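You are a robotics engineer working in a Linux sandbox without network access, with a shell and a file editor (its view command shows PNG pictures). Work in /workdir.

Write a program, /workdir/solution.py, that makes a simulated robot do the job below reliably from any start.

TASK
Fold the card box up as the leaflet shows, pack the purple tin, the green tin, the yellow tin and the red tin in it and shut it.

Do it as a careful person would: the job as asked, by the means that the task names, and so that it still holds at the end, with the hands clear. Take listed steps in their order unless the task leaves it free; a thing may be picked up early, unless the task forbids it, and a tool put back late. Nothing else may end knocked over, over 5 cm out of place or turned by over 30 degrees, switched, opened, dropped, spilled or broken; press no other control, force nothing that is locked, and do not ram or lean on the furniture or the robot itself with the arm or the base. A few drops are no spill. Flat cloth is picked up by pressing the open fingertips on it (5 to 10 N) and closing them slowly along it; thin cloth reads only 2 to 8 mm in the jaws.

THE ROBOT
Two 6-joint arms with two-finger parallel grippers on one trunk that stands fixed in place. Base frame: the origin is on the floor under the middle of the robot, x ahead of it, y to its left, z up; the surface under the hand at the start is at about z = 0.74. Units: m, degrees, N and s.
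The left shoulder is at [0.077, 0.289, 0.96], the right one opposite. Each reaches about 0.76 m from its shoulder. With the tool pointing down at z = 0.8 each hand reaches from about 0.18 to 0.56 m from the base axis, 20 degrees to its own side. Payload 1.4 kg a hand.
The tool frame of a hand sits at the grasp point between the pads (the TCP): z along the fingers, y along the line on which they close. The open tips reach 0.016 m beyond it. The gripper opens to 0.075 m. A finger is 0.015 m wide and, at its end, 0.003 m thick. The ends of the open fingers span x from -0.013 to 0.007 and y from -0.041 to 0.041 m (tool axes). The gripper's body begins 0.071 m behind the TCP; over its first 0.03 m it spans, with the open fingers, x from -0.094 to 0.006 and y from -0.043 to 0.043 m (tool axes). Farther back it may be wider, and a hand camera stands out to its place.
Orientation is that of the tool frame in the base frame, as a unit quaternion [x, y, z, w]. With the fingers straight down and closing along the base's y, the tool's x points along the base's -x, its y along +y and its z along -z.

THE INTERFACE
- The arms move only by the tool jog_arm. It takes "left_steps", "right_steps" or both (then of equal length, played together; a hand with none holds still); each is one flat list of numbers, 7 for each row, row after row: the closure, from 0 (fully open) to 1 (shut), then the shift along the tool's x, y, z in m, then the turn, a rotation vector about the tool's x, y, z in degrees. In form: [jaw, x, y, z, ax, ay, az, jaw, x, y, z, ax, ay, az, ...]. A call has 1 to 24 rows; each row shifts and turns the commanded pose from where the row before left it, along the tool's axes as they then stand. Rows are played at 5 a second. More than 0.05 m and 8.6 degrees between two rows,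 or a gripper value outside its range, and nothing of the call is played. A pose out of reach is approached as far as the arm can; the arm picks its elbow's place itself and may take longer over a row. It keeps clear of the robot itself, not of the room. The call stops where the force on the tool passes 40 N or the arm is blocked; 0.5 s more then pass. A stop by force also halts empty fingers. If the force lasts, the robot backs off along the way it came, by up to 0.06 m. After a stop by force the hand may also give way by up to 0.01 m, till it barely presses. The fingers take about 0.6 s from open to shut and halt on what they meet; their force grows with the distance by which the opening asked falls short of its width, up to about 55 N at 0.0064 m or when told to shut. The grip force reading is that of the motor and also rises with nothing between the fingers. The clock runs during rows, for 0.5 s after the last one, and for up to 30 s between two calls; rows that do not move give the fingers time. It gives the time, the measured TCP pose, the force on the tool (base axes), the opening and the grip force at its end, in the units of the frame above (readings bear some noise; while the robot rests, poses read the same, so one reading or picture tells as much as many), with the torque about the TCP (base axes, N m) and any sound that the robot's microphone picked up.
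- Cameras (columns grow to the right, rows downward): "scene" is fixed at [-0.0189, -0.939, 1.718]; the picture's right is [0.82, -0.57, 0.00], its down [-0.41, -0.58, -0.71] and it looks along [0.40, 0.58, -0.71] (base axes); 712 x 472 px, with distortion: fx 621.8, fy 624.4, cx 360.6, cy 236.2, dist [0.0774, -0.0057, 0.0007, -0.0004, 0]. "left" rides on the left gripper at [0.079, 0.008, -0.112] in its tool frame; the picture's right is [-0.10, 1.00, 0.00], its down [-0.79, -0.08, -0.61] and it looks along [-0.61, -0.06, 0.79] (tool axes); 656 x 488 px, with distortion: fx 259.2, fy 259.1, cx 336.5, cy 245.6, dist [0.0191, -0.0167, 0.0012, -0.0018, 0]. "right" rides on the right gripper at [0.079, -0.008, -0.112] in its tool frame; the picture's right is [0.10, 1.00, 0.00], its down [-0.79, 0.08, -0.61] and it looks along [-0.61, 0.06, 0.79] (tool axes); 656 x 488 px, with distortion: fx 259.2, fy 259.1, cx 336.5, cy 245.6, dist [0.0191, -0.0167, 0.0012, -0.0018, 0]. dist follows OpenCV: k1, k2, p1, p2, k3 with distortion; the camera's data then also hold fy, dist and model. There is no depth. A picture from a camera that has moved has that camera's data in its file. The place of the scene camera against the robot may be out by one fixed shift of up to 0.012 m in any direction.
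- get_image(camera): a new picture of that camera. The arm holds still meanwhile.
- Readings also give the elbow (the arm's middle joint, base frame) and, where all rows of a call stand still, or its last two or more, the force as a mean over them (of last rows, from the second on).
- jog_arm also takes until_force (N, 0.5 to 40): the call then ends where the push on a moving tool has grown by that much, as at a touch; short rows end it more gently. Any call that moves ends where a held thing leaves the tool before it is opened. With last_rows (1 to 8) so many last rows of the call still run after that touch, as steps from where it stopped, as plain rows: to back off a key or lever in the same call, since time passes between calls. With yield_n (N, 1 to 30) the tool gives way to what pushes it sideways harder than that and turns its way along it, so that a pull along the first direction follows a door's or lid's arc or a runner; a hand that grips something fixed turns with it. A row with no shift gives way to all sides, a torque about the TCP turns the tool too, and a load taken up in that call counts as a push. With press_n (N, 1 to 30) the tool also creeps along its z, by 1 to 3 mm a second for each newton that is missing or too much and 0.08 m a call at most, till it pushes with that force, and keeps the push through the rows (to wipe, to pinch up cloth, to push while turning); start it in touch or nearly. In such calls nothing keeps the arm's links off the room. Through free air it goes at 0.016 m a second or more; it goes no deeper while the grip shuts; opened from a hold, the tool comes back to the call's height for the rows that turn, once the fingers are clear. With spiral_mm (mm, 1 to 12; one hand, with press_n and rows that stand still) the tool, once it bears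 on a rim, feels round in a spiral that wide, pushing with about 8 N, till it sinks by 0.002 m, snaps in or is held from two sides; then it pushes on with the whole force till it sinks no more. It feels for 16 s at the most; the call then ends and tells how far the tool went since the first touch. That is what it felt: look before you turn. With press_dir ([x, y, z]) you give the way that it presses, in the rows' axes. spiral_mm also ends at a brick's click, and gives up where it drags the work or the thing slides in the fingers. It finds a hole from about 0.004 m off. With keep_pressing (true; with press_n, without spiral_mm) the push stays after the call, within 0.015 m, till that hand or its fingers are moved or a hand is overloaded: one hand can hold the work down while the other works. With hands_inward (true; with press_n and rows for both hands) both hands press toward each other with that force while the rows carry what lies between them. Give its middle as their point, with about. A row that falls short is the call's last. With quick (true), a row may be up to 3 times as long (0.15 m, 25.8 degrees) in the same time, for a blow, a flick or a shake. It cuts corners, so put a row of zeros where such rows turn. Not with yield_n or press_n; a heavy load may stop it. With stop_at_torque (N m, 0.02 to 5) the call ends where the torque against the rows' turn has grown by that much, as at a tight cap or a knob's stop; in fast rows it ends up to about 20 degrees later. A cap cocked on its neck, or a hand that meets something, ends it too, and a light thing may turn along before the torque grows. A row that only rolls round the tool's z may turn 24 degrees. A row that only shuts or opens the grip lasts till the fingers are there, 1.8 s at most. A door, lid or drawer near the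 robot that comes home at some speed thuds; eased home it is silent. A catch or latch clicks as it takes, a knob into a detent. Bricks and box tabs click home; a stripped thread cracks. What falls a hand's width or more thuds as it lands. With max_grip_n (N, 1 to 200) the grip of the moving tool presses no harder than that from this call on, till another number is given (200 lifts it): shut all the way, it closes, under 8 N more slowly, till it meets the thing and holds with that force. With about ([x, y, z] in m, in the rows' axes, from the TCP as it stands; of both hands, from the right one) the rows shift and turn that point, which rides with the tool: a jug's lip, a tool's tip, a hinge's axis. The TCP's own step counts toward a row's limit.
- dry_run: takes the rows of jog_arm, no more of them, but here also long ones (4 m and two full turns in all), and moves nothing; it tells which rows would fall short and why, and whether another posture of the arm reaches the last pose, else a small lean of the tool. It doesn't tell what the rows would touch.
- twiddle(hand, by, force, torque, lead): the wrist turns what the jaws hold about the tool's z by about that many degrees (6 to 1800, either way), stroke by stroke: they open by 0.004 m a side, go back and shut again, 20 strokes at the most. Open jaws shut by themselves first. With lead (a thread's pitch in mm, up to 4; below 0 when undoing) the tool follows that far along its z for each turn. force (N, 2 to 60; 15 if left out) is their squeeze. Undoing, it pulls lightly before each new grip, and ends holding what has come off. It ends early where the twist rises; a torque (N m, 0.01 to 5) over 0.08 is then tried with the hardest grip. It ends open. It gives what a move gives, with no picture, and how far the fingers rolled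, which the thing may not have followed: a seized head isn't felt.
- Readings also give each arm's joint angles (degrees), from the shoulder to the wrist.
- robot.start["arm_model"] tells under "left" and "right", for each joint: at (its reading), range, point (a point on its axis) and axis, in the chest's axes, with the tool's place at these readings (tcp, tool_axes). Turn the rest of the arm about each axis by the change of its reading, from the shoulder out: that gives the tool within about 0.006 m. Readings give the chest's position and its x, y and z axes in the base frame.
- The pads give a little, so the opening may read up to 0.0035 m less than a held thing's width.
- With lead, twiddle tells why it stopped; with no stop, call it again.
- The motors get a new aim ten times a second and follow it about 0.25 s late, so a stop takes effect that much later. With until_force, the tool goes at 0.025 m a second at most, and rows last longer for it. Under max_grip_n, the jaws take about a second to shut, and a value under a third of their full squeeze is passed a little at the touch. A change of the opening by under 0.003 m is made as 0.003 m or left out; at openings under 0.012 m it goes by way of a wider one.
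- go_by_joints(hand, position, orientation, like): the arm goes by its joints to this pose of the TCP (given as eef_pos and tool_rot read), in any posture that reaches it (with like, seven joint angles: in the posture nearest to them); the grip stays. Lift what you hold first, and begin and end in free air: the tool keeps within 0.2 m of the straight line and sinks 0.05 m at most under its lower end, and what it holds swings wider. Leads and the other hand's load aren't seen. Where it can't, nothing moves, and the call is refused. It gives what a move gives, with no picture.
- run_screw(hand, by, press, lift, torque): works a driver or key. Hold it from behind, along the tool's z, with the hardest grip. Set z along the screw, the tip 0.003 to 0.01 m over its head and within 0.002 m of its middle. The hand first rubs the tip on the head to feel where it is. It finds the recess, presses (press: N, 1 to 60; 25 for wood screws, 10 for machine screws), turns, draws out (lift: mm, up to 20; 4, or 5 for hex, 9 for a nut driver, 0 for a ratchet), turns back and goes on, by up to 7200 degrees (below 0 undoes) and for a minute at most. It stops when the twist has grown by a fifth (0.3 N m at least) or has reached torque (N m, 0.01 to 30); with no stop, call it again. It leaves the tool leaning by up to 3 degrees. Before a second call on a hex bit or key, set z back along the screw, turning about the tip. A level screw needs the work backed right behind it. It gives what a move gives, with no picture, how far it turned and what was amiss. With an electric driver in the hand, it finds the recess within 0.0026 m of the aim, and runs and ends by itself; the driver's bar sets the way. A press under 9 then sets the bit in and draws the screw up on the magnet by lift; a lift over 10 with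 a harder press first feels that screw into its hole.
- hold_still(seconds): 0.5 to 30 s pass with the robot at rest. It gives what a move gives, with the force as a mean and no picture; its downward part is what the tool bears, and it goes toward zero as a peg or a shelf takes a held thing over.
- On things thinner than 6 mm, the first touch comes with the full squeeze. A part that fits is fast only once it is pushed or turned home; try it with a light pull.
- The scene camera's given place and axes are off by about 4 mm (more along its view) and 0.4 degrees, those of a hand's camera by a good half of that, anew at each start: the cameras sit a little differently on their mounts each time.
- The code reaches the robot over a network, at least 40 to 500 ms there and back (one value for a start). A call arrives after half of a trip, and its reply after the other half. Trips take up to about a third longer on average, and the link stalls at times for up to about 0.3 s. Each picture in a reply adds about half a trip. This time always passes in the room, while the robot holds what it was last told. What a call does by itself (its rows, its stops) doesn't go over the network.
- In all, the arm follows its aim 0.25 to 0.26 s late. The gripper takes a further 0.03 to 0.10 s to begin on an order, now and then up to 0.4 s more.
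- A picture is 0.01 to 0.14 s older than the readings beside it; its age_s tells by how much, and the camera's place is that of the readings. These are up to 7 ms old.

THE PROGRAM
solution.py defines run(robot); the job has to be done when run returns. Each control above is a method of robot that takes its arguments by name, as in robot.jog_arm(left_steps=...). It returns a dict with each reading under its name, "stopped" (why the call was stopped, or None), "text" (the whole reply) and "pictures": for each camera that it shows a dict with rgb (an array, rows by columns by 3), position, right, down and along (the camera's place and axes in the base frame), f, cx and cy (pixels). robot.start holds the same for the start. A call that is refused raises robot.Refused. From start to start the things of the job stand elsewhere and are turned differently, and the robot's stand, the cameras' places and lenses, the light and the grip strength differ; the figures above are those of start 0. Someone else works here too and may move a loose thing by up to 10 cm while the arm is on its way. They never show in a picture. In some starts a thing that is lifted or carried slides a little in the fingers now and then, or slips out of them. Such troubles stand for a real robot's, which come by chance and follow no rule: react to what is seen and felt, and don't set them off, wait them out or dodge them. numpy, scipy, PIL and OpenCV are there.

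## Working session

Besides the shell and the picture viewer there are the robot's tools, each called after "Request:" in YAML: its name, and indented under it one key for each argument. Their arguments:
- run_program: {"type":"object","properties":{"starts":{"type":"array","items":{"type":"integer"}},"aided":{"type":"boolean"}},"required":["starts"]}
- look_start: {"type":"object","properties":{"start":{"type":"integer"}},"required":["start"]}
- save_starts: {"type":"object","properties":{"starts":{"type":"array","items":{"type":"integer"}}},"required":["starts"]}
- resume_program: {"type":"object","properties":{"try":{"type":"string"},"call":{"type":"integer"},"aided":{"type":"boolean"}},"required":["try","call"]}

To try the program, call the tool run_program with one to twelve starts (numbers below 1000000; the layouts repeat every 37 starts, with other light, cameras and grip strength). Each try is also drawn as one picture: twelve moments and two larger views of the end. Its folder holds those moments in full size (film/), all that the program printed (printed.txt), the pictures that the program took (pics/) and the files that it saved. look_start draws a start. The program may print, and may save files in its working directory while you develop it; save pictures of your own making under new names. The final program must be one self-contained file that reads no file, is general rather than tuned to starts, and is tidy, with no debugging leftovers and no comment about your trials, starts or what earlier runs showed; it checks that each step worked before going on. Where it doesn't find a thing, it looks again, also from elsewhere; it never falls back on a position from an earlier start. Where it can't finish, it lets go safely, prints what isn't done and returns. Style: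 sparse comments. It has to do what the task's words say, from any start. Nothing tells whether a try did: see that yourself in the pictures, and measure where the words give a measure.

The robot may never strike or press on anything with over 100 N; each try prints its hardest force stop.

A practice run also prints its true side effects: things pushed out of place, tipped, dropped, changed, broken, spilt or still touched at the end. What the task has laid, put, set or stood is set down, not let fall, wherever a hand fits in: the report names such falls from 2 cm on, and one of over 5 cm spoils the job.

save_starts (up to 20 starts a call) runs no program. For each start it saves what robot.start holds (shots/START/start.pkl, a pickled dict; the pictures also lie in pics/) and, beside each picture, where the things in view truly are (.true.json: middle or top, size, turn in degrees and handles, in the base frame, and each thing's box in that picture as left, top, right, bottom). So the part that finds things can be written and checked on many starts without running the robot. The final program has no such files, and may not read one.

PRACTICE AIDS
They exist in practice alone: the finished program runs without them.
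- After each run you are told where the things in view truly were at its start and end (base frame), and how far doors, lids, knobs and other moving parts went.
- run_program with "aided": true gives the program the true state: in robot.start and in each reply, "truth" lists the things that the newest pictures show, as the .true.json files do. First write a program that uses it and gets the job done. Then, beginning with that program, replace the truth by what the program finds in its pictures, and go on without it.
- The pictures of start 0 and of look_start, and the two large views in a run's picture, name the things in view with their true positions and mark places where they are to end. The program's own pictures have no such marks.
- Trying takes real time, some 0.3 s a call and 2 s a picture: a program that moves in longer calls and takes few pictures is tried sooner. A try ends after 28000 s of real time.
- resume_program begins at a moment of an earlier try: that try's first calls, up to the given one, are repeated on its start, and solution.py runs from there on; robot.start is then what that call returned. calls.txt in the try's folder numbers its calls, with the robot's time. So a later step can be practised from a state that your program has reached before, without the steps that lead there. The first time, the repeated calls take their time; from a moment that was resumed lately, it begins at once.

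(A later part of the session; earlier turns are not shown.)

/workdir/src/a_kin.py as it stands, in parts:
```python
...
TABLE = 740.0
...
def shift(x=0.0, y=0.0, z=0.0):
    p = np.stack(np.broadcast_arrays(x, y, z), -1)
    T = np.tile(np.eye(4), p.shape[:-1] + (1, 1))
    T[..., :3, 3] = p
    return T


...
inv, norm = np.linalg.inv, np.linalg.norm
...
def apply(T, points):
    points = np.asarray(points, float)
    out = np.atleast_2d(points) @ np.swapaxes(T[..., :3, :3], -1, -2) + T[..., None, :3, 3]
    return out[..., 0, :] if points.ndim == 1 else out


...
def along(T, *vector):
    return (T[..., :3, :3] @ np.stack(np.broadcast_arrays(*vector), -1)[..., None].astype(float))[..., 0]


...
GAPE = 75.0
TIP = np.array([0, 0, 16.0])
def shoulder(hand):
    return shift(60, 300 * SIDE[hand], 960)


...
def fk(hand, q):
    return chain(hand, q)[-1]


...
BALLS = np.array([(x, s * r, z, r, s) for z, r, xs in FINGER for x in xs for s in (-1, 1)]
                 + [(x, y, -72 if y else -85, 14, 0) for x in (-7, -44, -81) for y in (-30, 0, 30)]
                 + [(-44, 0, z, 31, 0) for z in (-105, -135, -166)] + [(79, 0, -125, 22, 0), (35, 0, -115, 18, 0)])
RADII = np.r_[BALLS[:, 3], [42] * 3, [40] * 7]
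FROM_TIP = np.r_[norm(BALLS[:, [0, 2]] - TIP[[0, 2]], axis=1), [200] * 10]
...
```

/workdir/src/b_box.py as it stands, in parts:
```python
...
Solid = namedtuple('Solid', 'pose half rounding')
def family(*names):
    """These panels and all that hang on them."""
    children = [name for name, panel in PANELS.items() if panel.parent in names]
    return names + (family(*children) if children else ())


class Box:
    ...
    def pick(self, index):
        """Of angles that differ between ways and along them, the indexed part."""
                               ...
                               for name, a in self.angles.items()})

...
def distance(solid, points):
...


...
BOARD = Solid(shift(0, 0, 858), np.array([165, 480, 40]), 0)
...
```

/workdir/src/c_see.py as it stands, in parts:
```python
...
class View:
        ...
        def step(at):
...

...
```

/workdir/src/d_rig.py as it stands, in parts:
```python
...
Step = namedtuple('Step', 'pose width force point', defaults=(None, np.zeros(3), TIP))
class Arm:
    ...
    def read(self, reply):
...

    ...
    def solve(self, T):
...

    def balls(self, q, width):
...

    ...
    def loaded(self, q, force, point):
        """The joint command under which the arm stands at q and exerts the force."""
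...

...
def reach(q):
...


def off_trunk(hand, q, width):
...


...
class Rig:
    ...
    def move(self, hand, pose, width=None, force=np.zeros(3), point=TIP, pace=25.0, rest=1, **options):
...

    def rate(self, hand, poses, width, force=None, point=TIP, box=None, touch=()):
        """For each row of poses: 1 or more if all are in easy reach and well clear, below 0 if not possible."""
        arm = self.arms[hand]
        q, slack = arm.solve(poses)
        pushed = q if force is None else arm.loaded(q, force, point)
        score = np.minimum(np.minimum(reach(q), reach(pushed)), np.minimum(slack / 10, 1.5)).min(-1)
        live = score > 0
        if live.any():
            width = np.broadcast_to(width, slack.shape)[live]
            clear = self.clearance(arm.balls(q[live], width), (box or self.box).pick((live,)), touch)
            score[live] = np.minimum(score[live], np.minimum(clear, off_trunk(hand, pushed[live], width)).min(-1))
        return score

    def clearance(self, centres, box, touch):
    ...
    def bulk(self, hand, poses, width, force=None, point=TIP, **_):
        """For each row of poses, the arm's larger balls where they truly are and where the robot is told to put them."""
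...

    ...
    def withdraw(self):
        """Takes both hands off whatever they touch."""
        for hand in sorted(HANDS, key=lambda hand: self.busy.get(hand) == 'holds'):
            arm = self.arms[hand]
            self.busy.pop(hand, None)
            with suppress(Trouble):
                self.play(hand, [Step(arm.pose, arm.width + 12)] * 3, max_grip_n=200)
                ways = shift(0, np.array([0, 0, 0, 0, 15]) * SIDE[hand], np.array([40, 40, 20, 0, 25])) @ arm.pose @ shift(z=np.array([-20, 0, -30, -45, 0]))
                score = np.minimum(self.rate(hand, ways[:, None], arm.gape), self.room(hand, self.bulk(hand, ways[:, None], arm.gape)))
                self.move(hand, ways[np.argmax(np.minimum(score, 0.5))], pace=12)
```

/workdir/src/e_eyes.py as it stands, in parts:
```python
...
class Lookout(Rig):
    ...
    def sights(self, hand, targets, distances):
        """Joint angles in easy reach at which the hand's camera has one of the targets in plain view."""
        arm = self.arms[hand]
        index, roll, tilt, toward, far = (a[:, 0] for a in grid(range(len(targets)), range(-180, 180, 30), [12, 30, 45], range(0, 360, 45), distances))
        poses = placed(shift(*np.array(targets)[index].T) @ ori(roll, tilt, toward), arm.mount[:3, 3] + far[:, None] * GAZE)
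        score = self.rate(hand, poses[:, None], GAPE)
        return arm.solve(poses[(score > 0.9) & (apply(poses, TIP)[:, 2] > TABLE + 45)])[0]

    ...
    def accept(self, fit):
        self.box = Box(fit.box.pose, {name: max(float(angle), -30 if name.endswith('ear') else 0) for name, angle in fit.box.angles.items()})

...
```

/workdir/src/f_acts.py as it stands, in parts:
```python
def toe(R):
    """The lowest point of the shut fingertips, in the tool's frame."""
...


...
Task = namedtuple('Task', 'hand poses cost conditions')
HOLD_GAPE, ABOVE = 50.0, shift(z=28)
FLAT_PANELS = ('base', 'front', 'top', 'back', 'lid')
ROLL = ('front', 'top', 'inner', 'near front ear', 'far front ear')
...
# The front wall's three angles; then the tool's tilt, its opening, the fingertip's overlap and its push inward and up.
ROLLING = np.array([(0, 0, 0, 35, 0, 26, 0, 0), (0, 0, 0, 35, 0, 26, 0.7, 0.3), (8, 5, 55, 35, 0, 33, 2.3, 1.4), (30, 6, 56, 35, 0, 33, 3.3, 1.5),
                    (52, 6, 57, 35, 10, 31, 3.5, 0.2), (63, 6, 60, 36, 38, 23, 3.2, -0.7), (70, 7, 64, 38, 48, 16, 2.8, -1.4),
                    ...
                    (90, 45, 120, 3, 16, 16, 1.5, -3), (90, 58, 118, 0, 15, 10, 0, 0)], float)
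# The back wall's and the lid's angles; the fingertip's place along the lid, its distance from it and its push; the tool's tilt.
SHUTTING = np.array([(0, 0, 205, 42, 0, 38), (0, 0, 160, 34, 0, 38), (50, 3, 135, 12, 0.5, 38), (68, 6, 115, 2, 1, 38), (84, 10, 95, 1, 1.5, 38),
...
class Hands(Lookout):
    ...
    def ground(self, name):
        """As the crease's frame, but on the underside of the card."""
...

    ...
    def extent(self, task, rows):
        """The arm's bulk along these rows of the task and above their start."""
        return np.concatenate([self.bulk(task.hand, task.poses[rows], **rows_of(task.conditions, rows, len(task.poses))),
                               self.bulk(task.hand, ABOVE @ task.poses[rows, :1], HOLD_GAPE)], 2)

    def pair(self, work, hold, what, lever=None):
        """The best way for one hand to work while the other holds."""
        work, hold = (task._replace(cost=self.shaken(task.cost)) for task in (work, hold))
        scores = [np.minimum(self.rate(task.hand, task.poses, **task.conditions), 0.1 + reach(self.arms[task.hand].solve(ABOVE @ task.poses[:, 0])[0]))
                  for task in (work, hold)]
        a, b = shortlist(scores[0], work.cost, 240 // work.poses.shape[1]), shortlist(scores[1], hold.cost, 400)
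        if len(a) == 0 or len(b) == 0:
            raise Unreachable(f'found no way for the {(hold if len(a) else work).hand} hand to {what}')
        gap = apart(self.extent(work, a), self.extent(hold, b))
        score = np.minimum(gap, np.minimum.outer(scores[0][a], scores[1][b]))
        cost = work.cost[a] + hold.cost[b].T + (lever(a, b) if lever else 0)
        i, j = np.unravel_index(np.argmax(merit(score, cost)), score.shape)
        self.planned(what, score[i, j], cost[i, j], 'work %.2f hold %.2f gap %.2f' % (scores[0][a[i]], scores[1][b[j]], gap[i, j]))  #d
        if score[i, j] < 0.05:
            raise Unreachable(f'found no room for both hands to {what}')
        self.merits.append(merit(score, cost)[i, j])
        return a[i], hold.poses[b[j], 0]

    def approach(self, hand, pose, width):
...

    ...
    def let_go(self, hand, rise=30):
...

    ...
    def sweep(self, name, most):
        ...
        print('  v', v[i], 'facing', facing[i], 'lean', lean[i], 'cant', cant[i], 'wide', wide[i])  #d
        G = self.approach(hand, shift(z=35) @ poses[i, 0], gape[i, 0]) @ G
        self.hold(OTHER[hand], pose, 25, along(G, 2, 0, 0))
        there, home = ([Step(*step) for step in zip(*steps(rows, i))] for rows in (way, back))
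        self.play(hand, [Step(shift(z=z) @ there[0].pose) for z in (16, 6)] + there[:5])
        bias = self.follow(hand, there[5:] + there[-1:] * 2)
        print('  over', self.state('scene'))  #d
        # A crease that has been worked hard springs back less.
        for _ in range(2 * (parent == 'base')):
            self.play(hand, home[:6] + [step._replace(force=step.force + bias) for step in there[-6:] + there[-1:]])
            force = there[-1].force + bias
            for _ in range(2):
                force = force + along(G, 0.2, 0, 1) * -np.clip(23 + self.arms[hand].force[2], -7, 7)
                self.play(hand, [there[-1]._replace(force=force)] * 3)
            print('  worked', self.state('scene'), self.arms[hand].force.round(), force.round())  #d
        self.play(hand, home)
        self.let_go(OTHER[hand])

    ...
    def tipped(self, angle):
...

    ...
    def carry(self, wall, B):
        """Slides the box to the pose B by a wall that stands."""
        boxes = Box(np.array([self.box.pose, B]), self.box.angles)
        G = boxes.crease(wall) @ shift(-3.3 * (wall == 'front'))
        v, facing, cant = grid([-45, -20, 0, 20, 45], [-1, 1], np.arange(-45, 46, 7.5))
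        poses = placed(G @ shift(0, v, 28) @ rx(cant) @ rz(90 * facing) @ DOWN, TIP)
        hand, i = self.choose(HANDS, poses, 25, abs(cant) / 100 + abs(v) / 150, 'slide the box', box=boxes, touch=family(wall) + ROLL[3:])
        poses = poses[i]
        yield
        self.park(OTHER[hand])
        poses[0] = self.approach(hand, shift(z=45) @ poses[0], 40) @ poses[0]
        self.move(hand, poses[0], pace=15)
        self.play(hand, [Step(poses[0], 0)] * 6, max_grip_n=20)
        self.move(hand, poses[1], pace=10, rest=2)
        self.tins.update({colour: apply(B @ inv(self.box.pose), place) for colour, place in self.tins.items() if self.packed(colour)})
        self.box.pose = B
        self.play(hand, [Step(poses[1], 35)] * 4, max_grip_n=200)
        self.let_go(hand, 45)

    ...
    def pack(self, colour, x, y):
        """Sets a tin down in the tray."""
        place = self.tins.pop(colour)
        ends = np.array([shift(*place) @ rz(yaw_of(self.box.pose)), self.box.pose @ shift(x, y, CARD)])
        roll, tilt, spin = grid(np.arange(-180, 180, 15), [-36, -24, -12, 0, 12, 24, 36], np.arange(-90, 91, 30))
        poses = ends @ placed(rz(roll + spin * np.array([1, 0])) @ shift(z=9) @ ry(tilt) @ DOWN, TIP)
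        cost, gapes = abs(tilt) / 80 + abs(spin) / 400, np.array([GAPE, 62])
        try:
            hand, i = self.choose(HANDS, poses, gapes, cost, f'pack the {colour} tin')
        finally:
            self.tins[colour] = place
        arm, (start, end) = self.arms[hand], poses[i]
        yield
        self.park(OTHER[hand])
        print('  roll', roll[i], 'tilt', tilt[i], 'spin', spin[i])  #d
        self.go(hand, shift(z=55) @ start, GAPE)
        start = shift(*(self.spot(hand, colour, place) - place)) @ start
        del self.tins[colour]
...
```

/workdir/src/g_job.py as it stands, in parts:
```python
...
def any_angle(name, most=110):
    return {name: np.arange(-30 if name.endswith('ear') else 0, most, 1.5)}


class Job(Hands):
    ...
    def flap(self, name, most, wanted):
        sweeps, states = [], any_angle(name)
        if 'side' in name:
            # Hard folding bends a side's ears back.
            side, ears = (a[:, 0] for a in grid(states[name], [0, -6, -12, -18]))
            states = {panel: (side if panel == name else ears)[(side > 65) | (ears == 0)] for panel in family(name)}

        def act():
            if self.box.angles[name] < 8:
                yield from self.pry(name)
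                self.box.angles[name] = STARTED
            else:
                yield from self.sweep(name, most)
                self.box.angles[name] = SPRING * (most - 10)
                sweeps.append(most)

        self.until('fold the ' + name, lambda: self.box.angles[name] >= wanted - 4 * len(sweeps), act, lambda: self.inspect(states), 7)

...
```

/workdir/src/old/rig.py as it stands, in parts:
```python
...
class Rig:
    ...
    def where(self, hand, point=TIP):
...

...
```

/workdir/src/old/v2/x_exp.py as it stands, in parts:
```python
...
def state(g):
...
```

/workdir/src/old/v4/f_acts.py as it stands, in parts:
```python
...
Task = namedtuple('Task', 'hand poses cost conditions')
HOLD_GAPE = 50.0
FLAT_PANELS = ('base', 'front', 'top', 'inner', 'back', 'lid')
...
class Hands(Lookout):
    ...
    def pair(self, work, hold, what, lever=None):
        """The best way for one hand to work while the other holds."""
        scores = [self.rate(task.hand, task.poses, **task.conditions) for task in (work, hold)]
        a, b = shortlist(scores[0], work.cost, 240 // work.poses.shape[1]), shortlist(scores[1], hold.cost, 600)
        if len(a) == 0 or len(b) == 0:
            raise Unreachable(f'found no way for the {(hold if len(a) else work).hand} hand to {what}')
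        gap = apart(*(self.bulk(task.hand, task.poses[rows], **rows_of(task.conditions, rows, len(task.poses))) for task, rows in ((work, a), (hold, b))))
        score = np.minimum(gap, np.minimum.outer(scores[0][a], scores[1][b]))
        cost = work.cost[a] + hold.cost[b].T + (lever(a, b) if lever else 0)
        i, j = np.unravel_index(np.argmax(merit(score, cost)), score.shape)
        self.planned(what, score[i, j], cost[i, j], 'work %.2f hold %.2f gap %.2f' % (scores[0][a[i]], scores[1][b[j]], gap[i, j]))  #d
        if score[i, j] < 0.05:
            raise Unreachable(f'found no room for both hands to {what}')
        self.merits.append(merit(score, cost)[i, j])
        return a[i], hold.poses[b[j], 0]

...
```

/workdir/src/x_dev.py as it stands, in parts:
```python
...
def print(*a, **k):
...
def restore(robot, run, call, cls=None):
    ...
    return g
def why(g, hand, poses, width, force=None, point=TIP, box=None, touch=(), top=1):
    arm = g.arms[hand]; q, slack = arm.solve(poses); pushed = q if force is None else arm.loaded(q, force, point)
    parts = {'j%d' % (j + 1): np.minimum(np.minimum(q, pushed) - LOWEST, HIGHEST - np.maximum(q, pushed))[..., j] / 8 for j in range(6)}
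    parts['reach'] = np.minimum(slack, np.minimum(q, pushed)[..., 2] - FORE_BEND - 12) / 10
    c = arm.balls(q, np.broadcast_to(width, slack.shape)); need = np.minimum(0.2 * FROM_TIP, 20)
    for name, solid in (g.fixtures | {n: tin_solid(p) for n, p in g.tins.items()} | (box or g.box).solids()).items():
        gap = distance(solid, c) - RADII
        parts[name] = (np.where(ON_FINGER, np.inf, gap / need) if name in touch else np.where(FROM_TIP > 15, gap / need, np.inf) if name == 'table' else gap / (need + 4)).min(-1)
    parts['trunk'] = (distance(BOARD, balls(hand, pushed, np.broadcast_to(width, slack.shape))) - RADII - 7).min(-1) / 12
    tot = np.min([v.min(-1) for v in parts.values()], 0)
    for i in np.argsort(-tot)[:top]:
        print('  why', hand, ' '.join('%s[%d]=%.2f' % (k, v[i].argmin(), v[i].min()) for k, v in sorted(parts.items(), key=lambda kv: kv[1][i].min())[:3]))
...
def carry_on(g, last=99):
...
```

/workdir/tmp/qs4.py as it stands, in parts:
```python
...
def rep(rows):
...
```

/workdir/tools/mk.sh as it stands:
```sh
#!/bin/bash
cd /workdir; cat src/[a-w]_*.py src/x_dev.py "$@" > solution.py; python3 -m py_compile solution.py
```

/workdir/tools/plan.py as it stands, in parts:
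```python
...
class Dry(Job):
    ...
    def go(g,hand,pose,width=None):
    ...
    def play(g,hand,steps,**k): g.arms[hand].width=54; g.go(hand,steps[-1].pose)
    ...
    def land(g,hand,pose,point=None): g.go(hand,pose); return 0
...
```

```bash
cd /workdir
tools/e <<'E'
cut('f',"ROLLING = np.array","# The back wall's and the lid's",'''ROLLING = np.array([(0, 0, 0, 35, 0, 34, 0, 0), (0, 0, 0, 35, 0, 40, 1.5, 0.8), (6, 4, 52, 35, 0, 41, 3.8, 2.2), (28, 4, 52, 35, 0, 41, 4.4, 1.6),
                    (52, 4, 52, 35, 0, 41, 4.4, 0), (64, 6, 58, 36, 28, 29, 3.5, -1.7), (67, 9, 70, 38, 41, 18, 2.8, -2.7),
                    (73, 10, 80, 36, 41, 16, 2.4, -4), (85, 12, 100, 27, 37, 15, 2, -5.3), (89, 26, 118, 15, 28, 15, 1.5, -5.5),
                    (90, 45, 120, 3, 16, 16, 1.5, -3), (90, 58, 118, 0, 15, 10, 0, 0)], float)
''')
cut('f',"        for _ in range(2 * (parent == 'base')):","        self.play(hand, home)\n",'''        again = there[-6:] + [there[-1]._replace(force=there[-1].force + along(G, -1.2, 0, -6))] * 4
        for _ in range(2 * (parent == 'base')):
            self.play(hand, home[:6] + [step._replace(force=step.force + bias) for step in again])
            print('  worked', _ and self.state('scene'), self.arms[hand].force.round(), bias.round(), apply(inv(G) @ self.arms[hand].pose, there[-1].point).round(1))  #d
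''')
sub('g',"[0, -6, -12, -18]","[0, -7, -14, -22, -30]")
sub('g',"np.arange(-30 if","np.arange(-40 if")
sub('e',"-30 if name.endswith('ear')","-40 if name.endswith('ear')")
sub('d','''    def rate(self, hand, poses, width, force=None, point=TIP, box=None, touch=()):
        """For each row of poses: 1 or more if all are in easy reach and well clear, below 0 if not possible."""
        arm = self.arms[hand]
        q, slack = arm.solve(poses)
        pushed = q if force is None else arm.loaded(q, force, point)
        score = np.minimum(np.minimum(reach(q), reach(pushed)), np.minimum(slack / 10, 1.5)).min(-1)
        live = score > 0
        if live.any():
            width = np.broadcast_to(width, slack.shape)[live]
            clear = self.clearance(arm.balls(q[live], width), (box or self.box).pick((live,)), touch)
            score[live] = np.minimum(score[live], np.minimum(clear, off_trunk(hand, pushed[live], width)).min(-1))
        return score
''','''    def rate(self, hand, poses, width, force=None, point=TIP, box=None, touch=(), rise=28):
        """For each row of poses, which is entered from above: 1 or more if all are in easy reach and well clear, below 0 if not possible."""
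        arm = self.arms[hand]
        q, slack = arm.solve(poses)
        pushed, above = q if force is None else arm.loaded(q, force, point), arm.solve(shift(z=rise) @ poses[:, 0])[0]
        score = np.minimum(np.min([reach(q), reach(pushed), np.minimum(slack / 10, 1.5)], (0, 2)), 0.1 + reach(above))
        live = score > 0
        if live.any():
            width = np.broadcast_to(width, slack.shape)[live]
            clear = self.clearance(arm.balls(q[live], width), (box or self.box).pick((live,)), touch)
            trunk = np.minimum(off_trunk(hand, pushed[live], width).min(-1), 0.1 + off_trunk(hand, above[live], width[:, 0]))
            score[live] = np.min([score[live], clear.min(-1), trunk], 0)
        return score
''')
sub('f','''        scores = [np.minimum(self.rate(task.hand, task.poses, **task.conditions), 0.1 + reach(self.arms[task.hand].solve(ABOVE @ task.poses[:, 0])[0]))
                  for task in (work, hold)]
''','''        scores = [self.rate(task.hand, task.poses, **task.conditions) for task in (work, hold)]
''')
sub('f',"self.bulk(task.hand, ABOVE @ task.poses","self.bulk(task.hand, shift(z=28) @ task.poses")
sub('f',"HOLD_GAPE, ABOVE = 50.0, shift(z=28)","HOLD_GAPE = 50.0")
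sub('e',"score = self.rate(hand, poses[:, None], GAPE)","score = self.rate(hand, poses[:, None], GAPE, rise=0)")
sub('d',"self.rate(hand, ways[:, None], arm.gape)","self.rate(hand, ways[:, None], arm.gape, rise=0)")
sub('f',"box=boxes, touch=family(wall) + ROLL[3:])","box=boxes, touch=family(wall) + ROLL[3:], rise=45)")
sub('f',"f'pack the {colour} tin')\n        finally","f'pack the {colour} tin', rise=55)\n        finally")
sub('x',"def why(g, hand, poses, width, force=None, point=TIP, box=None, touch=(), top=1):","def why(g, hand, poses, width, force=None, point=TIP, box=None, touch=(), top=1, rise=0):")
E
cat tools/plan.py; cat > tmp/t.py <<'E'
exec(open('tools/lib.py').read())
q=np.array([-2,-22,153,26,-34,6.]); b=balls('right',q,75.); d=distance(BOARD,b)-RADII
for i in np.argsort(d)[:4]: print(i,b[i].round(),RADII[i],d[i].round())
s=shoulder('right')[:3,3]; d=norm((b-s)[:,:2],axis=1)-RADII
for i in np.argsort(d)[:8]: print('s',i,b[i].round(),RADII[i],d[i].round())
print(fk('right',q).round(2), len(BALLS))
E
python3 tmp/t.py
```

```text
"""Planning only: python3 tools/plan.py [-v] starts..."""
exec(open('/workdir/tools/lib.py').read())
ROOM=pickle.load(open('/workdir/tmp/leaflets.pkl','rb'))
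import builtins
class Dry(Job):
    verbose=False
    def __init__(g,s):
        st,B=startdata(s); Job.__init__(g,type('R',(),{'start':st})); g.box=Box(B); L,(near,left,right)=ROOM[s]; T=truth(s); g.log=[]
        if s==26: L=shift(642,-75,TABLE)
        left=round((left-22)/50)*50+22 if s not in(26,24,19) else right+745; near=near if near>100 else 120 if s==12 else 170
        g.top=np.array([(near,left-745),(L[0,3],left)]); g.fixtures.update(leaflet=leaflet_solid(L),wall=wall_solid(left-765))
        g.tins={c:np.array(T[c+' tin']['centre'])*1000-[0,0,10] for c in HUES}
        for h in HANDS: g.go(h,shift(280,330*SIDE[h],960)@DOWN)
    def go(g,hand,pose,width=None):
        a=g.arms[hand]; a.q=a.aim=a.solve(pose)[0]; a.command=fk(hand,a.q)
    def park(g,hand): g.go(hand,shift(280,330*SIDE[hand],960)@DOWN)
    def play(g,hand,steps,**k): g.arms[hand].width=54; g.go(hand,steps[-1].pose)
    def follow(g,hand,steps,*a): pass
    def land(g,hand,pose,point=None): g.go(hand,pose); return 0
    def look(g,hand): return np.eye(4)
    def inspect(g,*a): pass
    def spot(g,hand,colour,place): return place
    def checkpoint(g,n): pass
    def planned(g,what,score,cost,text):
        if getattr(g,'quiet',0): return
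        g.log.append((what,score,cost))
        if g.verbose: builtins.print('  plan',what,'%.2f cost %.2f'%(score,cost),text)
    def until(g,what,done,act,check,tries=4):
        for _ in range(2):
            if done(): break
            B=g.box.pose; n=len(g.log); g.arrange(act)
            if g.box.pose is not B: g.log[n:]=[('-> %.0f,%.0f,%.0f'%(*g.box.pose[:2,3],yaw_of(g.box.pose)),-2,0)]
            n=len(g.log)
            try: next(act())
            except Unreachable as e:
                if g.verbose: builtins.print(e)
                g.log[n:]=[(what,-1,0)]
            g.busy.clear(); g.fake(what)
    def perform(g,slide):
        next(slide()); B=slide.args[1]
        g.tins.update({c:apply(B@inv(g.box.pose),p) for c,p in g.tins.items() if g.packed(c)}); g.box.pose=B
    def fake(g,what):
        A=g.box.angles; n=what.split('the ')[1]
        if n=='front wall': A.update(LATCHED|{e+k:90 for e in('near ','far ') for k in('side','front ear')})
        elif n=='back wall': A['back']=29
        elif n=='lid flat': A['back']=3
        elif n=='lid': A.update(back=88,lid=94)
        elif 'tin' in n: g.tins[n[:-4]]=apply(g.box.pose,[*SPOTS[n[:-4]],3])
        elif n.endswith('ear'): A[n]=84
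        else: A[n]=19 if A[n]<8 else 85 if 'side' in n else 96 if 'wing' in n else 48 if n=='inner' else 58
def code(what):
    if what[0]=='-': return what.replace(' ','')
    w=what.split(); return ('p' if w[0]=='start' else '')+''.join(x[0] for x in w[2:]).upper()
def report(s,g):
    B=startdata(s)[1]
    builtins.print('%2d %3.0f %4.0f %3.0f lf%3.0f |'%(s,B[0,3],B[1,3],yaw_of(B),g.top[1,0]-B[0,3]),' '.join('%s%s'%(code(w),'' if sc==-2 else '!' if sc<0 else ':%.1f'%sc+('c%.1f'%c if c>1 else '')) for w,sc,c in g.log if sc<0.3 or c>1.6),flush=True)
if __name__=='__main__':
    args=sys.argv[1:]; Dry.verbose='-v' in args
    if not Dry.verbose: print=lambda *a,**k:None
    else: Dry.explain=0.3
    for s in [int(a) for a in args if a!='-v']:
        g=Dry(s)
        for step in g.steps(): step()
        report(s,g)
60 [ 133. -269.  949.] 22.0 29.0
61 [ 178. -269.  956.] 18.0 41.0
48 [ 235. -275.  920.] 14.0 59.0
40 [ 242. -280.  894.] 12.0 65.0
s 68 [  58. -300. 1217.] 40.0 -38.0
s 71 [  31. -299. 1081.] 40.0 -11.0
s 67 [  96. -301. 1184.] 40.0 -4.0
s 70 [   5. -298. 1145.] 40.0 15.0
s 66 [ 134. -303. 1152.] 40.0 34.0
s 69 [ -19. -297. 1205.] 40.0 39.0
s 60 [ 133. -269.  949.] 22.0 58.0
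s 65 [ 171. -304. 1119.] 40.0 71.0
[[-9.3000e-01 -9.0000e-02  3.4000e-01  2.5023e+02]
 [ 1.2000e-01  8.3000e-01  5.5000e-01 -2.0979e+02]
 [-3.3000e-01  5.5000e-01 -7.6000e-01  8.7960e+02]
 [ 0.0000e+00  0.0000e+00  0.0000e+00  1.0000e+00]] 62
```

```bash
cd /workdir; tools/e <<'E'
sub('d','''    return (distance(BOARD, balls(hand, q, width)) - RADII - 7).min(-1) / 12
''','''    centres, foot = balls(hand, q, width), Solid(shoulder(hand) @ shift(10, 0, -10), np.array([0, 0, 55]), 55)
    return (np.minimum(distance(BOARD, centres), np.where(FROM_TIP < 200, distance(foot, centres), np.inf)) - RADII - 7).min(-1) / 12
''')
E
python3 - <<'E'
exec(open('/workdir/tools/lib.py').read())
print(FROM_TIP.round()[-16:], off_trunk('right',np.array([-2,-22,153,26,-34,6.]),75.))
E
cat > tmp/r.py <<'E'
def run(robot):
    g = restore(robot, '085_start31', 269); g.verbose = 2; g.watch = ['front', 'top', 'inner', 'near side', 'far side', 'near front ear', 'far front ear']
    g.next = 4; carry_on(g, 5); g.verbose = 0
    print('  end', g.state('left'), g.ta)
E
tools/mk.sh tmp/r.py
```

```text
[120. 129. 157. 187. 162. 136. 200. 200. 200. 200. 200. 200. 200. 200.
 200. 200.] -1.1055973476992331
```

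Request:
resume_program:
  try: "085_start31"
  call: 269
  aided: true

```text
start 31: the program ran to its end; ended at 668 s after 89 calls; force stops 0; side effects: none; picture: runs/086_start31/film.png
truly, at the start (base frame, m): card box middle [0.394, -0.138, 0.741], turned 168.0 degrees; purple tin middle [0.28, 0.181, 0.75], turned 63.0 degrees; card box inside top [0.394, -0.14, 0.743], turned 168.0 degrees; green tin middle [0.373, 0.153, 0.75], turned -109.0 degrees; yellow tin middle [0.284, 0.063, 0.75], turned 9.0 degrees; red tin middle [0.506, 0.162, 0.75], turned -29.0 degrees; card box right side middle [0.285, -0.115, 0.741], turned to 0.0 degrees (shut 90.0, open 0.0); card box right back ear middle [0.261, -0.224, 0.741], turned to 0.0 degrees (shut 90.0, open 0.0); card box right front ear middle [0.309, -0.005, 0.741], turned to -0.0 degrees (shut 90.0, open 0.0); card box back wall middle [0.371, -0.248, 0.741], turned to -0.0 degrees (shut 90.0, open 0.0); card box front wall middle [0.418, -0.028, 0.741], turned to -0.0 degrees (shut 90.0, open 0.0); card box wall top middle [0.424, 0.0, 0.741], turned to -0.0 degrees (shut 90.0, open 0.0); card box inner wall middle [0.43, 0.028, 0.741], turned to -0.0 degrees (shut 90.0, open 0.0); card box left side middle [0.504, -0.162, 0.741], turned to 0.0 degrees (shut 90.0, open 0.0); card box right lid wing middle [0.248, -0.335, 0.741], turned to 0.0 degrees (shut 90.0, open 0.0); card box left back ear middle [0.48, -0.271, 0.741], turned to 0.0 degrees (shut 90.0, open 0.0)
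truly, at the end (base frame, m): card box middle [0.401, -0.133, 0.742], turned 169.0 degrees; purple tin middle [0.28, 0.181, 0.75], turned 63.0 degrees; card box inside top [0.4, -0.135, 0.743], turned 169.0 degrees; green tin middle [0.373, 0.153, 0.75], turned -109.0 degrees; yellow tin middle [0.284, 0.063, 0.75], turned 9.0 degrees; red tin middle [0.506, 0.162, 0.75], turned -29.0 degrees; card box wall top middle [0.417, -0.051, 0.793], turned to 81.0 degrees (shut 90.0, open 0.0); card box inner wall middle [0.416, -0.055, 0.768], turned to 98.1 degrees (shut 90.0, open 0.0); card box right front ear middle [0.36, -0.04, 0.768], turned to 89.6 degrees (shut 90.0, open 0.0); card box right side middle [0.315, -0.117, 0.767], turned to 89.0 degrees (shut 90.0, open 0.0); card box front wall middle [0.417, -0.048, 0.767], turned to 89.5 degrees (shut 90.0, open 0.0); card box left side middle [0.486, -0.15, 0.767], turned to 89.0 degrees (shut 90.0, open 0.0); card box right back ear middle [0.288, -0.225, 0.767], turned to -12.1 degrees (shut 90.0, open 0.0); card box back wall middle [0.379, -0.244, 0.741], turned to -0.0 degrees (shut 90.0, open 0.0); card box left back ear middle [0.48, -0.258, 0.767], turned to -32.4 degrees (shut 90.0, open 0.0); card box lid middle [0.358, -0.349, 0.741], turned to 0.0 degrees (shut 90.0, open 0.0)
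truly, parts that move: card box right side turns from 90 (shut) to 0 (open) degrees: 0 at the start, 0 to 147.3 on the way, 89 at the end; card box right back ear turns from 90 (shut) to 0 (open) degrees: 0 at the start, -29.2 to 0 on the way, -12.1 at the end; card box right front ear turns from 90 (shut) to 0 (open) degrees: -0 at the start, -29.3 to 148 on the way, 89.6 at the end; card box back wall turns from 90 (shut) to 0 (open) degrees: -0 at the start, -0.1 to 1.1 on the way, -0 at the end; card box front wall turns from 90 (shut) to 0 (open) degrees: -0 at the start, -0.1 to 90.5 on the way, 89.5 at the end; card box wall top turns from 90 (shut) to 0 (open) degrees: -0 at the start, -0 to 82.7 on the way, 81 at the end; card box inner wall turns from 90 (shut) to 0 (open) degrees: -0 at the start, -0 to 122.7 on the way, 98.1 at the end; card box left side turns from 90 (shut) to 0 (open) degrees: 0 at the start, 0 to 158.5 on the way, 89 at the end
```

```bash
cd /workdir; cat runs/086_start31/log.txt | cut -c1-130 | head -60
```

```text
== fold the front wall
  plan press the tabs home 1.02 cost 0.72 work 1.03 hold 1.02 gap 1.13
  plan fold the front wall 1.03 cost 0.24 work 1.03 hold 1.16 gap 1.26
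  v [15] facing [-1] cant [0] [-45]
  look #271 left 133/211 fix [-1.5  0.  -0.1] d(0 -0 -0.1) fbe=-20/-32
  land right -5 F -1.4 -> -11.1 [ 0.3  1.3 -0.3]
  hold right [-21. -63.   3.] tilt 0 [  1.   2. -26.]
    0 lag [ 0.  3. -1.] [-1.  0. -0.] w0 front=-0 top=1 inner=45 ns=84 fs=86 nfe=81 ffe=82
    2 lag [-1.  3. -2.] [ 1. -2. -1.] w0 front=-0 top=1 inner=47 ns=84 fs=86 nfe=81 ffe=82
    4 lag [ 0.  6. -2.] [ 0. -2.  2.] w0 front=3 top=4 inner=60 ns=84 fs=86 nfe=81 ffe=82
    6 lag [1. 2. 2.] [-1. -2.  3.] w0 front=12 top=4 inner=59 ns=84 fs=86 nfe=81 ffe=82
    8 lag [0. 1. 2.] [-3. -3.  3.] w0 front=21 top=5 inner=59 ns=84 fs=86 nfe=81 ffe=82
    10 lag [ 1. -1.  3.] [-1. -3.  2.] w0 front=30 top=5 inner=60 ns=84 fs=86 nfe=81 ffe=82
    12 lag [-1.  0.  2.] [-3. -3.  1.] w0 front=38 top=7 inner=70 ns=84 fs=86 nfe=81 ffe=82
    14 lag [-1. -0.  4.] [-0. -3.  0.] w14 front=47 top=7 inner=69 ns=84 fs=86 nfe=81 ffe=83
    16 lag [ 0. -2.  5.] [-1. -2. -0.] w28 front=54 top=7 inner=70 ns=83 fs=85 nfe=82 ffe=84
    18 lag [-0. -2.  3.] [-1. -3. -1.] w34 front=57 top=7 inner=70 ns=83 fs=85 nfe=83 ffe=84
    20 lag [-0. -3.  2.] [ 2. -4. -2.] w40 front=62 top=7 inner=71 ns=82 fs=85 nfe=84 ffe=85
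    22 lag [ 1.  1. -0.] [ 1. -3. -1.] w40 front=70 top=7 inner=72 ns=82 fs=85 nfe=86 ffe=86
    24 lag [ 1.  1. -1.] [ 0. -2. -4.] w40 front=74 top=8 inner=76 ns=82 fs=85 nfe=86 ffe=87
    26 lag [-0.  2. -3.] [ 3. -2. -4.] w41 front=83 top=8 inner=82 ns=82 fs=85 nfe=88 ffe=89
    28 lag [-0.  4. -1.] [ 3. -1. -5.] w38 front=90 top=10 inner=95 ns=82 fs=85 nfe=91 ffe=90
    30 lag [ 1.  3. -3.] [ 2. -1. -8.] w32 front=90 top=12 inner=111 ns=82 fs=84 nfe=90 ffe=90
 slid left stopped in row 3 (le
  slack [-0.  0. -6.]
    32 lag [ 2.  3. -5.] [ -1.  -1. -13.] w27 front=90 top=18 inner=120 ns=85 fs=85 nfe=90 ffe=90
    34 lag [ 2.  3. -3.] [  1.   0. -11.] w22 front=90 top=30 inner=120 ns=86 fs=86 nfe=90 ffe=90
 slid left stopped in row 3 (le
    36 lag [-1. -1.  1.] [ 2.  2. -5.] w16 front=90 top=43 inner=122 ns=87 fs=87 nfe=90 ffe=90
 slid left stopped in row 3 (le
  slack [ 0. -0. -2.]
    38 lag [3. 1. 3.] [-2.  4. -2.] w15 front=90 top=48 inner=122 ns=88 fs=88 nfe=90 ffe=90
    40 lag [5. 3. 3.] [1. 5. 1.] w15 front=90 top=50 inner=123 ns=88 fs=88 nfe=90 ffe=90
  rolled w 9.2 d(0 -0 -0.1) ns=88 nfe=90 front=90 top=58 inner=121 fbe=-32 ffe=90
  astray right True [ 0.1 -0.3  0.1  0.1 -0.3  0.2]
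  astray right False [ 0.  -0.5  0.7 -0.5 -0.4 -0. ]
  look #334 right 69/107 fix [4.  2.6 1.4] d(0 -1 0.2) fbe=-20/-32
  land right -5 F -0.4 -> -6.1 [-0.4  0.7 -0.4]
  pressed [ -2.2 -50.4  57.7] [  0.   2. -29.] d(-1 -0 0.1) fbe=-32
  down 3 w 8.4 [  3.  -2. -14.] [  1.   2. -29.] 
  down 6 w 8.6 [  6.  -3. -25.] [  1.   1. -29.] 
  down 9 w 8.9 [  5.  -1. -27.] [  1.   2. -29.] heard: click, click
  astray left True [ 0.1  0.5 -0.7  0.5  0.4  0.4]
  astray left False [ 0.2  0.4 -0.6  0.5  0.4  0.3]
  inspect #357 right 109/130 70/83 fix [-0.4  2.9  1.4] d(1 -3 0.3) front=88/90 top=89/81 inner=86/98 fbe=-21/-32
  checkpoint 357 cpu 30
  end d(1 -3 0.3) top=81 inner=98 fbe=-32 {'near side': 89.0, 'near back ear': -12.1, 'near front ear': 89.6, 'back': -0.0, 'front
```

```bash
cd /workdir; grep -h -A7 "^  pressed" runs/07[0-9]*/log.txt runs/08[0-3]*/log.txt | cut -c1-170 | head -50; for r in 045 052; do grep -i -h "click" runs/${r}_*/printed.txt | cut -c1-200 | head -8; done; grep -h -B8 -A3 "click" runs/052_*/printed.txt | cut -c1-200 | head -30
```

```text
  pressed [  0.9 -35.3  57.7] [ -3.  -0. -31.] d(-3 1 0.6) fbe=-7
  down 3 w 8.4 [  1.  -1. -16.] [ -3.  -0. -32.] 
  down 6 w 8.4 [  2.  -1. -26.] [ -3.  -0. -31.] 
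  down 9 w 8.7 [  3.  -2. -29.] [ -2.  -0. -30.] 
  down 12 w 8.7 [  4.  -2. -38.] [ -3.  -0. -29.] heard: click, click
  astray left True [ 0.6  0.4  0.2 -0.   1.3  1. ]
  astray left False [ 0.1  0.4 -0.1  0.1 -0.2  0.3]
  inspect #301 right 117/132 71/81 fix [-1.4  0.6 -0.6] d(-1 -0 0.5) front=87/90 top=89/83 inner=90/96 fs=85/89 fbe=-1/-7
f7 w9.2 f7 [ 0.1 15.7 15.5] [ 2. -2. -2.] [ -2.   0. -34.] front=89.8 top=87.1 inner=93.4 ['heard: click, click']
dz6 w9.2 f15 [-2.5 10.7 22.3] [  2.  -0. -21.] [ -3.   0. -33.] front=90.2 top=94.2 inner=86.3 heard: click, click
f4 w9.2 f6 [-1.3 14.1 19.7] [-3.  3.  2.] [ -2.  -1. -33.] front=90.1 top=94.3 inner=86.2 heard: click, click
f7 w9.2 f7 [-1.2 14.3 19.6] [-3.  2.  2.] [ -2.  -0. -33.] front=90.1 top=94.3 inner=86.2 heard: click, click
14 w8.1 f39 [-1.7 13.2 25.9] [-0.  0.  0.] [ -3.  -1. -38.] front=90.5 top=60.1 inner=119.3 
dz3 w8.1 f39 [-2.3 11.  26.7] [  2.  -0. -16.] [ -3.  -1. -37.] front=90.5 top=60.9 inner=118.6 
dz6 w9.2 f15 [-2.5 10.7 22.3] [  2.  -0. -21.] [ -3.   0. -33.] front=90.2 top=94.2 inner=86.3 heard: click, click
f4 w9.2 f6 [-1.3 14.1 19.7] [-3.  3.  2.] [ -2.  -1. -33.] front=90.1 top=94.3 inner=86.2 heard: click, click
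f7 w9.2 f7 [-1.2 14.3 19.6] [-3.  2.  2.] [ -2.  -0. -33.] front=90.1 top=94.3 inner=86.2 heard: click, click
box d(-1 2 0.2) t0 ns=90 nfe=90 front=90 top=93 inner=86 fs=90 ffe=90 fbe=-1
checkpoint front call 245
```

```bash
cd /workdir; tools/e <<'E'
cut('f',"    def hold(self, hand","    def let_go(",'''    def press(self, hand, pose, push, point=TIP):
        arm = self.arms[hand]
        self.land(hand, pose, point)
        pose = shift(*(apply(arm.pose, point) - apply(pose, point))) @ pose
        self.play(hand, [Step(pose, None, np.array([0, 0, -min(0.7 * push, 18)]), point)] * 3)
        self.keep(hand, push)

    def keep(self, hand, push):
        """Brings the push of a hand that presses down to this force."""
        arm = self.arms[hand]
        for _ in range(4):
            lack = np.clip(push + arm.force[2], -9, 9)
            if abs(lack) > 2:
                self.play(hand, [arm.step._replace(force=arm.step.force - [0, 0, lack])] * 3)

    def hold(self, hand, pose, push, side=np.zeros(3), height=25):
        arm = self.arms[hand]
        self.go(hand, shift(z=height) @ pose, HOLD_GAPE)
        self.busy[hand] = 'holds'
        self.press(hand, pose, push, toe(pose))
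        if side.any():
            self.play(hand, [arm.step._replace(force=arm.step.force + side)])
        print('  hold', hand, apply(inv(self.box.pose) @ arm.pose, toe(pose)).round(), 'tilt %.0f' % np.degrees(np.arccos(-pose[2, 2])), arm.force.round())  #d

''')
cut('f',"        pose = self.approach('right', shift(z=25) @ pose, 0) @ pose\n","    def tipped(",'''        self.press('right', self.approach('right', shift(z=25) @ pose, 0) @ pose, 34)
        print('  pressed', apply(inv(self.ground('front')) @ right.pose, TIP).round(1), right.force.round(), self.heard, self.state('right'))  #d
        pinch = left.goal
        for depth, pull in ((3, 8), (6, 13), (9, 14)):
            if self.heard.count('click') < 2:
                self.play('left', [Step(shift(z=-depth) @ pinch, 0, np.array([0, 0, -pull]))] * 3)
                print('  down', depth, 'w %.1f' % left.width, left.force.round(), right.force.round(), self.heard)  #d
                self.keep('right', 34)
        for grip in (4, 7, 10):
            if self.heard.count('click') < 2:
                self.play('left', [Step(shift(z=-5) @ pinch, 18)] * 4 * (grip == 4) + [Step(shift(z=-5) @ pinch, 0)] * 7, max_grip_n=grip)
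                print('  light', grip, 'w %.1f' % left.width, right.force.round(), self.heard, self.state('right'))  #d
        pinch = left.pose
        self.play('left', [Step(pinch)] * 2)
        if self.heard.count('click') > 1:
            print('  clicked', self.state('right'))  #d
            # The tabs catch before the top lies flat, which takes both hands.
            ridge = shift(*along(self.box.pose, 0, -2, TABLE + 55 - apply(pinch, TIP)[2])) @ pinch
            self.play('left', [Step(pinch, 25)] * 3, max_grip_n=200)
            self.move('left', shift(z=14) @ ridge)
            self.play('left', [Step(left.goal, 0)] * 3)
            with suppress(Trouble):
                self.press('left', ridge, 22)
            print('  both', apply(inv(self.ground('front')) @ left.pose, TIP).round(1), left.force.round(), right.force.round(), self.state('right'))  #d
        self.let_go('right')
        self.play('left', [Step(left.goal, 30)] * 3, max_grip_n=200)
        self.let_go('left', 60 if apply(left.pose, TIP)[2] < TABLE + 45 else 25)

''')
E
grep -n "def latch" -A40 src/f_acts.py | head -50; python3 tools/plan.py -v 0 2>&1 | tail -12; cat tmp/plan2.txt | tail -22 | cut -c1-200
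```

```text
287:    def latch(self, pose):
288-        """The right hand presses on the wall's top while the left one, which pinches it, draws the tabs down into their slots."""
289-        left, right = self.arms['left'], self.arms['right']
290-        self.press('right', self.approach('right', shift(z=25) @ pose, 0) @ pose, 34)
291-        print('  pressed', apply(inv(self.ground('front')) @ right.pose, TIP).round(1), right.force.round(), self.heard, self.state('right'))  #d
292-        pinch = left.goal
293-        for depth, pull in ((3, 8), (6, 13), (9, 14)):
294-            if self.heard.count('click') < 2:
295-                self.play('left', [Step(shift(z=-depth) @ pinch, 0, np.array([0, 0, -pull]))] * 3)
296-                print('  down', depth, 'w %.1f' % left.width, left.force.round(), right.force.round(), self.heard)  #d
297-                self.keep('right', 34)
298-        for grip in (4, 7, 10):
299-            if self.heard.count('click') < 2:
300-                self.play('left', [Step(shift(z=-5) @ pinch, 18)] * 4 * (grip == 4) + [Step(shift(z=-5) @ pinch, 0)] * 7, max_grip_n=grip)
301-                print('  light', grip, 'w %.1f' % left.width, right.force.round(), self.heard, self.state('right'))  #d
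302-        pinch = left.pose
303-        self.play('left', [Step(pinch)] * 2)
304-        if self.heard.count('click') > 1:
305-            print('  clicked', self.state('right'))  #d
306-            # The tabs catch before the top lies flat, which takes both hands.
307-            ridge = shift(*along(self.box.pose, 0, -2, TABLE + 55 - apply(pinch, TIP)[2])) @ pinch
308-            self.play('left', [Step(pinch, 25)] * 3, max_grip_n=200)
309-            self.move('left', shift(z=14) @ ridge)
310-            self.play('left', [Step(left.goal, 0)] * 3)
311-            with suppress(Trouble):
312-                self.press('left', ridge, 22)
313-            print('  both', apply(inv(self.ground('front')) @ left.pose, TIP).round(1), left.force.round(), right.force.round(), self.state('right'))  #d
314-        self.let_go('right')
315-        self.play('left', [Step(left.goal, 30)] * 3, max_grip_n=200)
316-        self.let_go('left', 60 if apply(left.pose, TIP)[2] < TABLE + 45 else 25)
317-
318-    def tipped(self, angle):
319-        G = self.box.crease('back')
320-        return Box(G @ ry(angle) @ inv(G) @ self.box.pose, self.box.angles | {'back': angle})
321-
322-    def fold_back(self):
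323-        """The right hand pins the lid while a left fingertip tips the tray up onto its back wall."""
324-        hand, arm, flat = 'left', self.arms['left'], self.box.but({'back': 0})
325-        angles = np.r_[0, 0, 0, np.linspace(0, 93, 21)]
326-        off, push = np.r_[14, 6, 0, np.zeros(21)], np.r_[0, 0, 2, np.full(21, 4.0)]
327-        trays = self.tipped(angles).pose
  plan pack the purple tin 1.10 cost 0.07 left
  plan pack the green tin 0.56 cost 0.45 left
  arrange -0.06 -> 0.25 ('near side', array([400.,  28.]), -5)
  plan slide the box 1.50 cost 0.00 left
  plan pack the yellow tin 0.29 cost 0.45 left
  arrange -inf -> -inf None
  why left reach[0]=-2.12 inner[1]=-0.19 top[1]=-0.09
  why right reach[0]=-2.77 j6[0]=-2.07 front[1]=-0.63
  plan pack the red tin -2.12 cost 0.45 left
found no way to pack the red tin
  plan shut the lid 0.81 cost 0.00 work 0.87 hold 0.81 gap 2.01
 0 478 -191  -8 lf211 | ->400,-188,-5 ->440,-80,5 ->400,-68,-5 ->400,28,-5 YT:0.3 RT!
 0 478 -191  -8 lf211 | ->400,-188,-5 ->440,-80,5 ->400,-68,-5 ->400,28,-5 YT:0.3 RT!
 1 372  -68 -10 lf160 | ->320,4,-10 ->370,-20,-10 ->390,28,-5 ->400,-8,-10 ->400,64,0
 2 325  -47  11 lf216 | ->400,4,-5 ->380,-44,-10 ->400,28,-5 ->380,28,0 PT:0.3 ->400,64,0
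 3 369 -141   4 lf170 | ->340,-128,-15 ->390,-8,-5 ->370,-20,-10
 4 363   25  -3 lf220 | pNS:1.2c20.0 ->390,16,-5 RT:0.2 ->400,64,0
 5 301 -160  -5 lf230 | ->390,-92,0 ->390,-128,-5 ->340,-44,-10 ->360,-80,-10 ->380,16,-5 PT:0.1 RT:0.1
 6 404 -185 -19 lf181 | ->390,-200,-10 ->400,-92,-10 YT:0.2 ->400,28,-5
 7 437    1  -1 lf193 | ->380,-32,0 ->400,4,-10 ->420,28,0 RT:0.3 ->400,64,0
 8 342  -68 -23 lf187 | ->390,-32,-10 ->390,-68,-15 ->400,16,-10 ->380,-20,-10 ->390,28,-5 ->350,28,-10 PT:0.1
 9 436 -162  -1 lf143 | ->400,-116,-5 ->400,-8,-5 YT:0.2
10 465 -159  18 lf233 | ->410,-92,-10 ->420,-104,10 ->400,16,-5
11 396 -121  11 lf177 | ->350,-56,5 ->370,-56,-5 ->400,28,-5
12 255  -97  -8 lf233 | ->360,-56,-10 ->340,-20,-5 ->360,-32,-10 ->370,28,-10 NW:0.1c10.0 ->370,-20,-10 PT:0.1 ->380,28,-5
13 387 -195  -7 lf207 | ->360,-56,5
14 420  -63  -4 lf223 | ->390,-68,0 ->390,-44,-10 ->420,28,0
15 500  -54  -1 lf140 | ->450,-44,-10 ->430,-32,-20 ->460,16,-10 ->420,-80,-20 ->400,-8,5 RT:0.2
16 389  -22 -12 lf194 | ->400,28,-5 ->400,64,0
17 355  -48 -21 lf230 | ->430,16,-10 ->380,28,-10 ->400,28,-5 ->400,64,0
18 310 -141 -30 lf229 | ->370,-152,0 ->360,-8,0
19 428 -162 -11 lf200 | ->420,16,5 ->400,28,-5
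20 366 -117   4 lf167 | ->330,-116,-15 ->350,-80,-15 ->380,4,0 ->370,-8,-15
21 358  -96 -21 lf217 | ->390,-92,5 ->400,28,-5 RT:0.3
```

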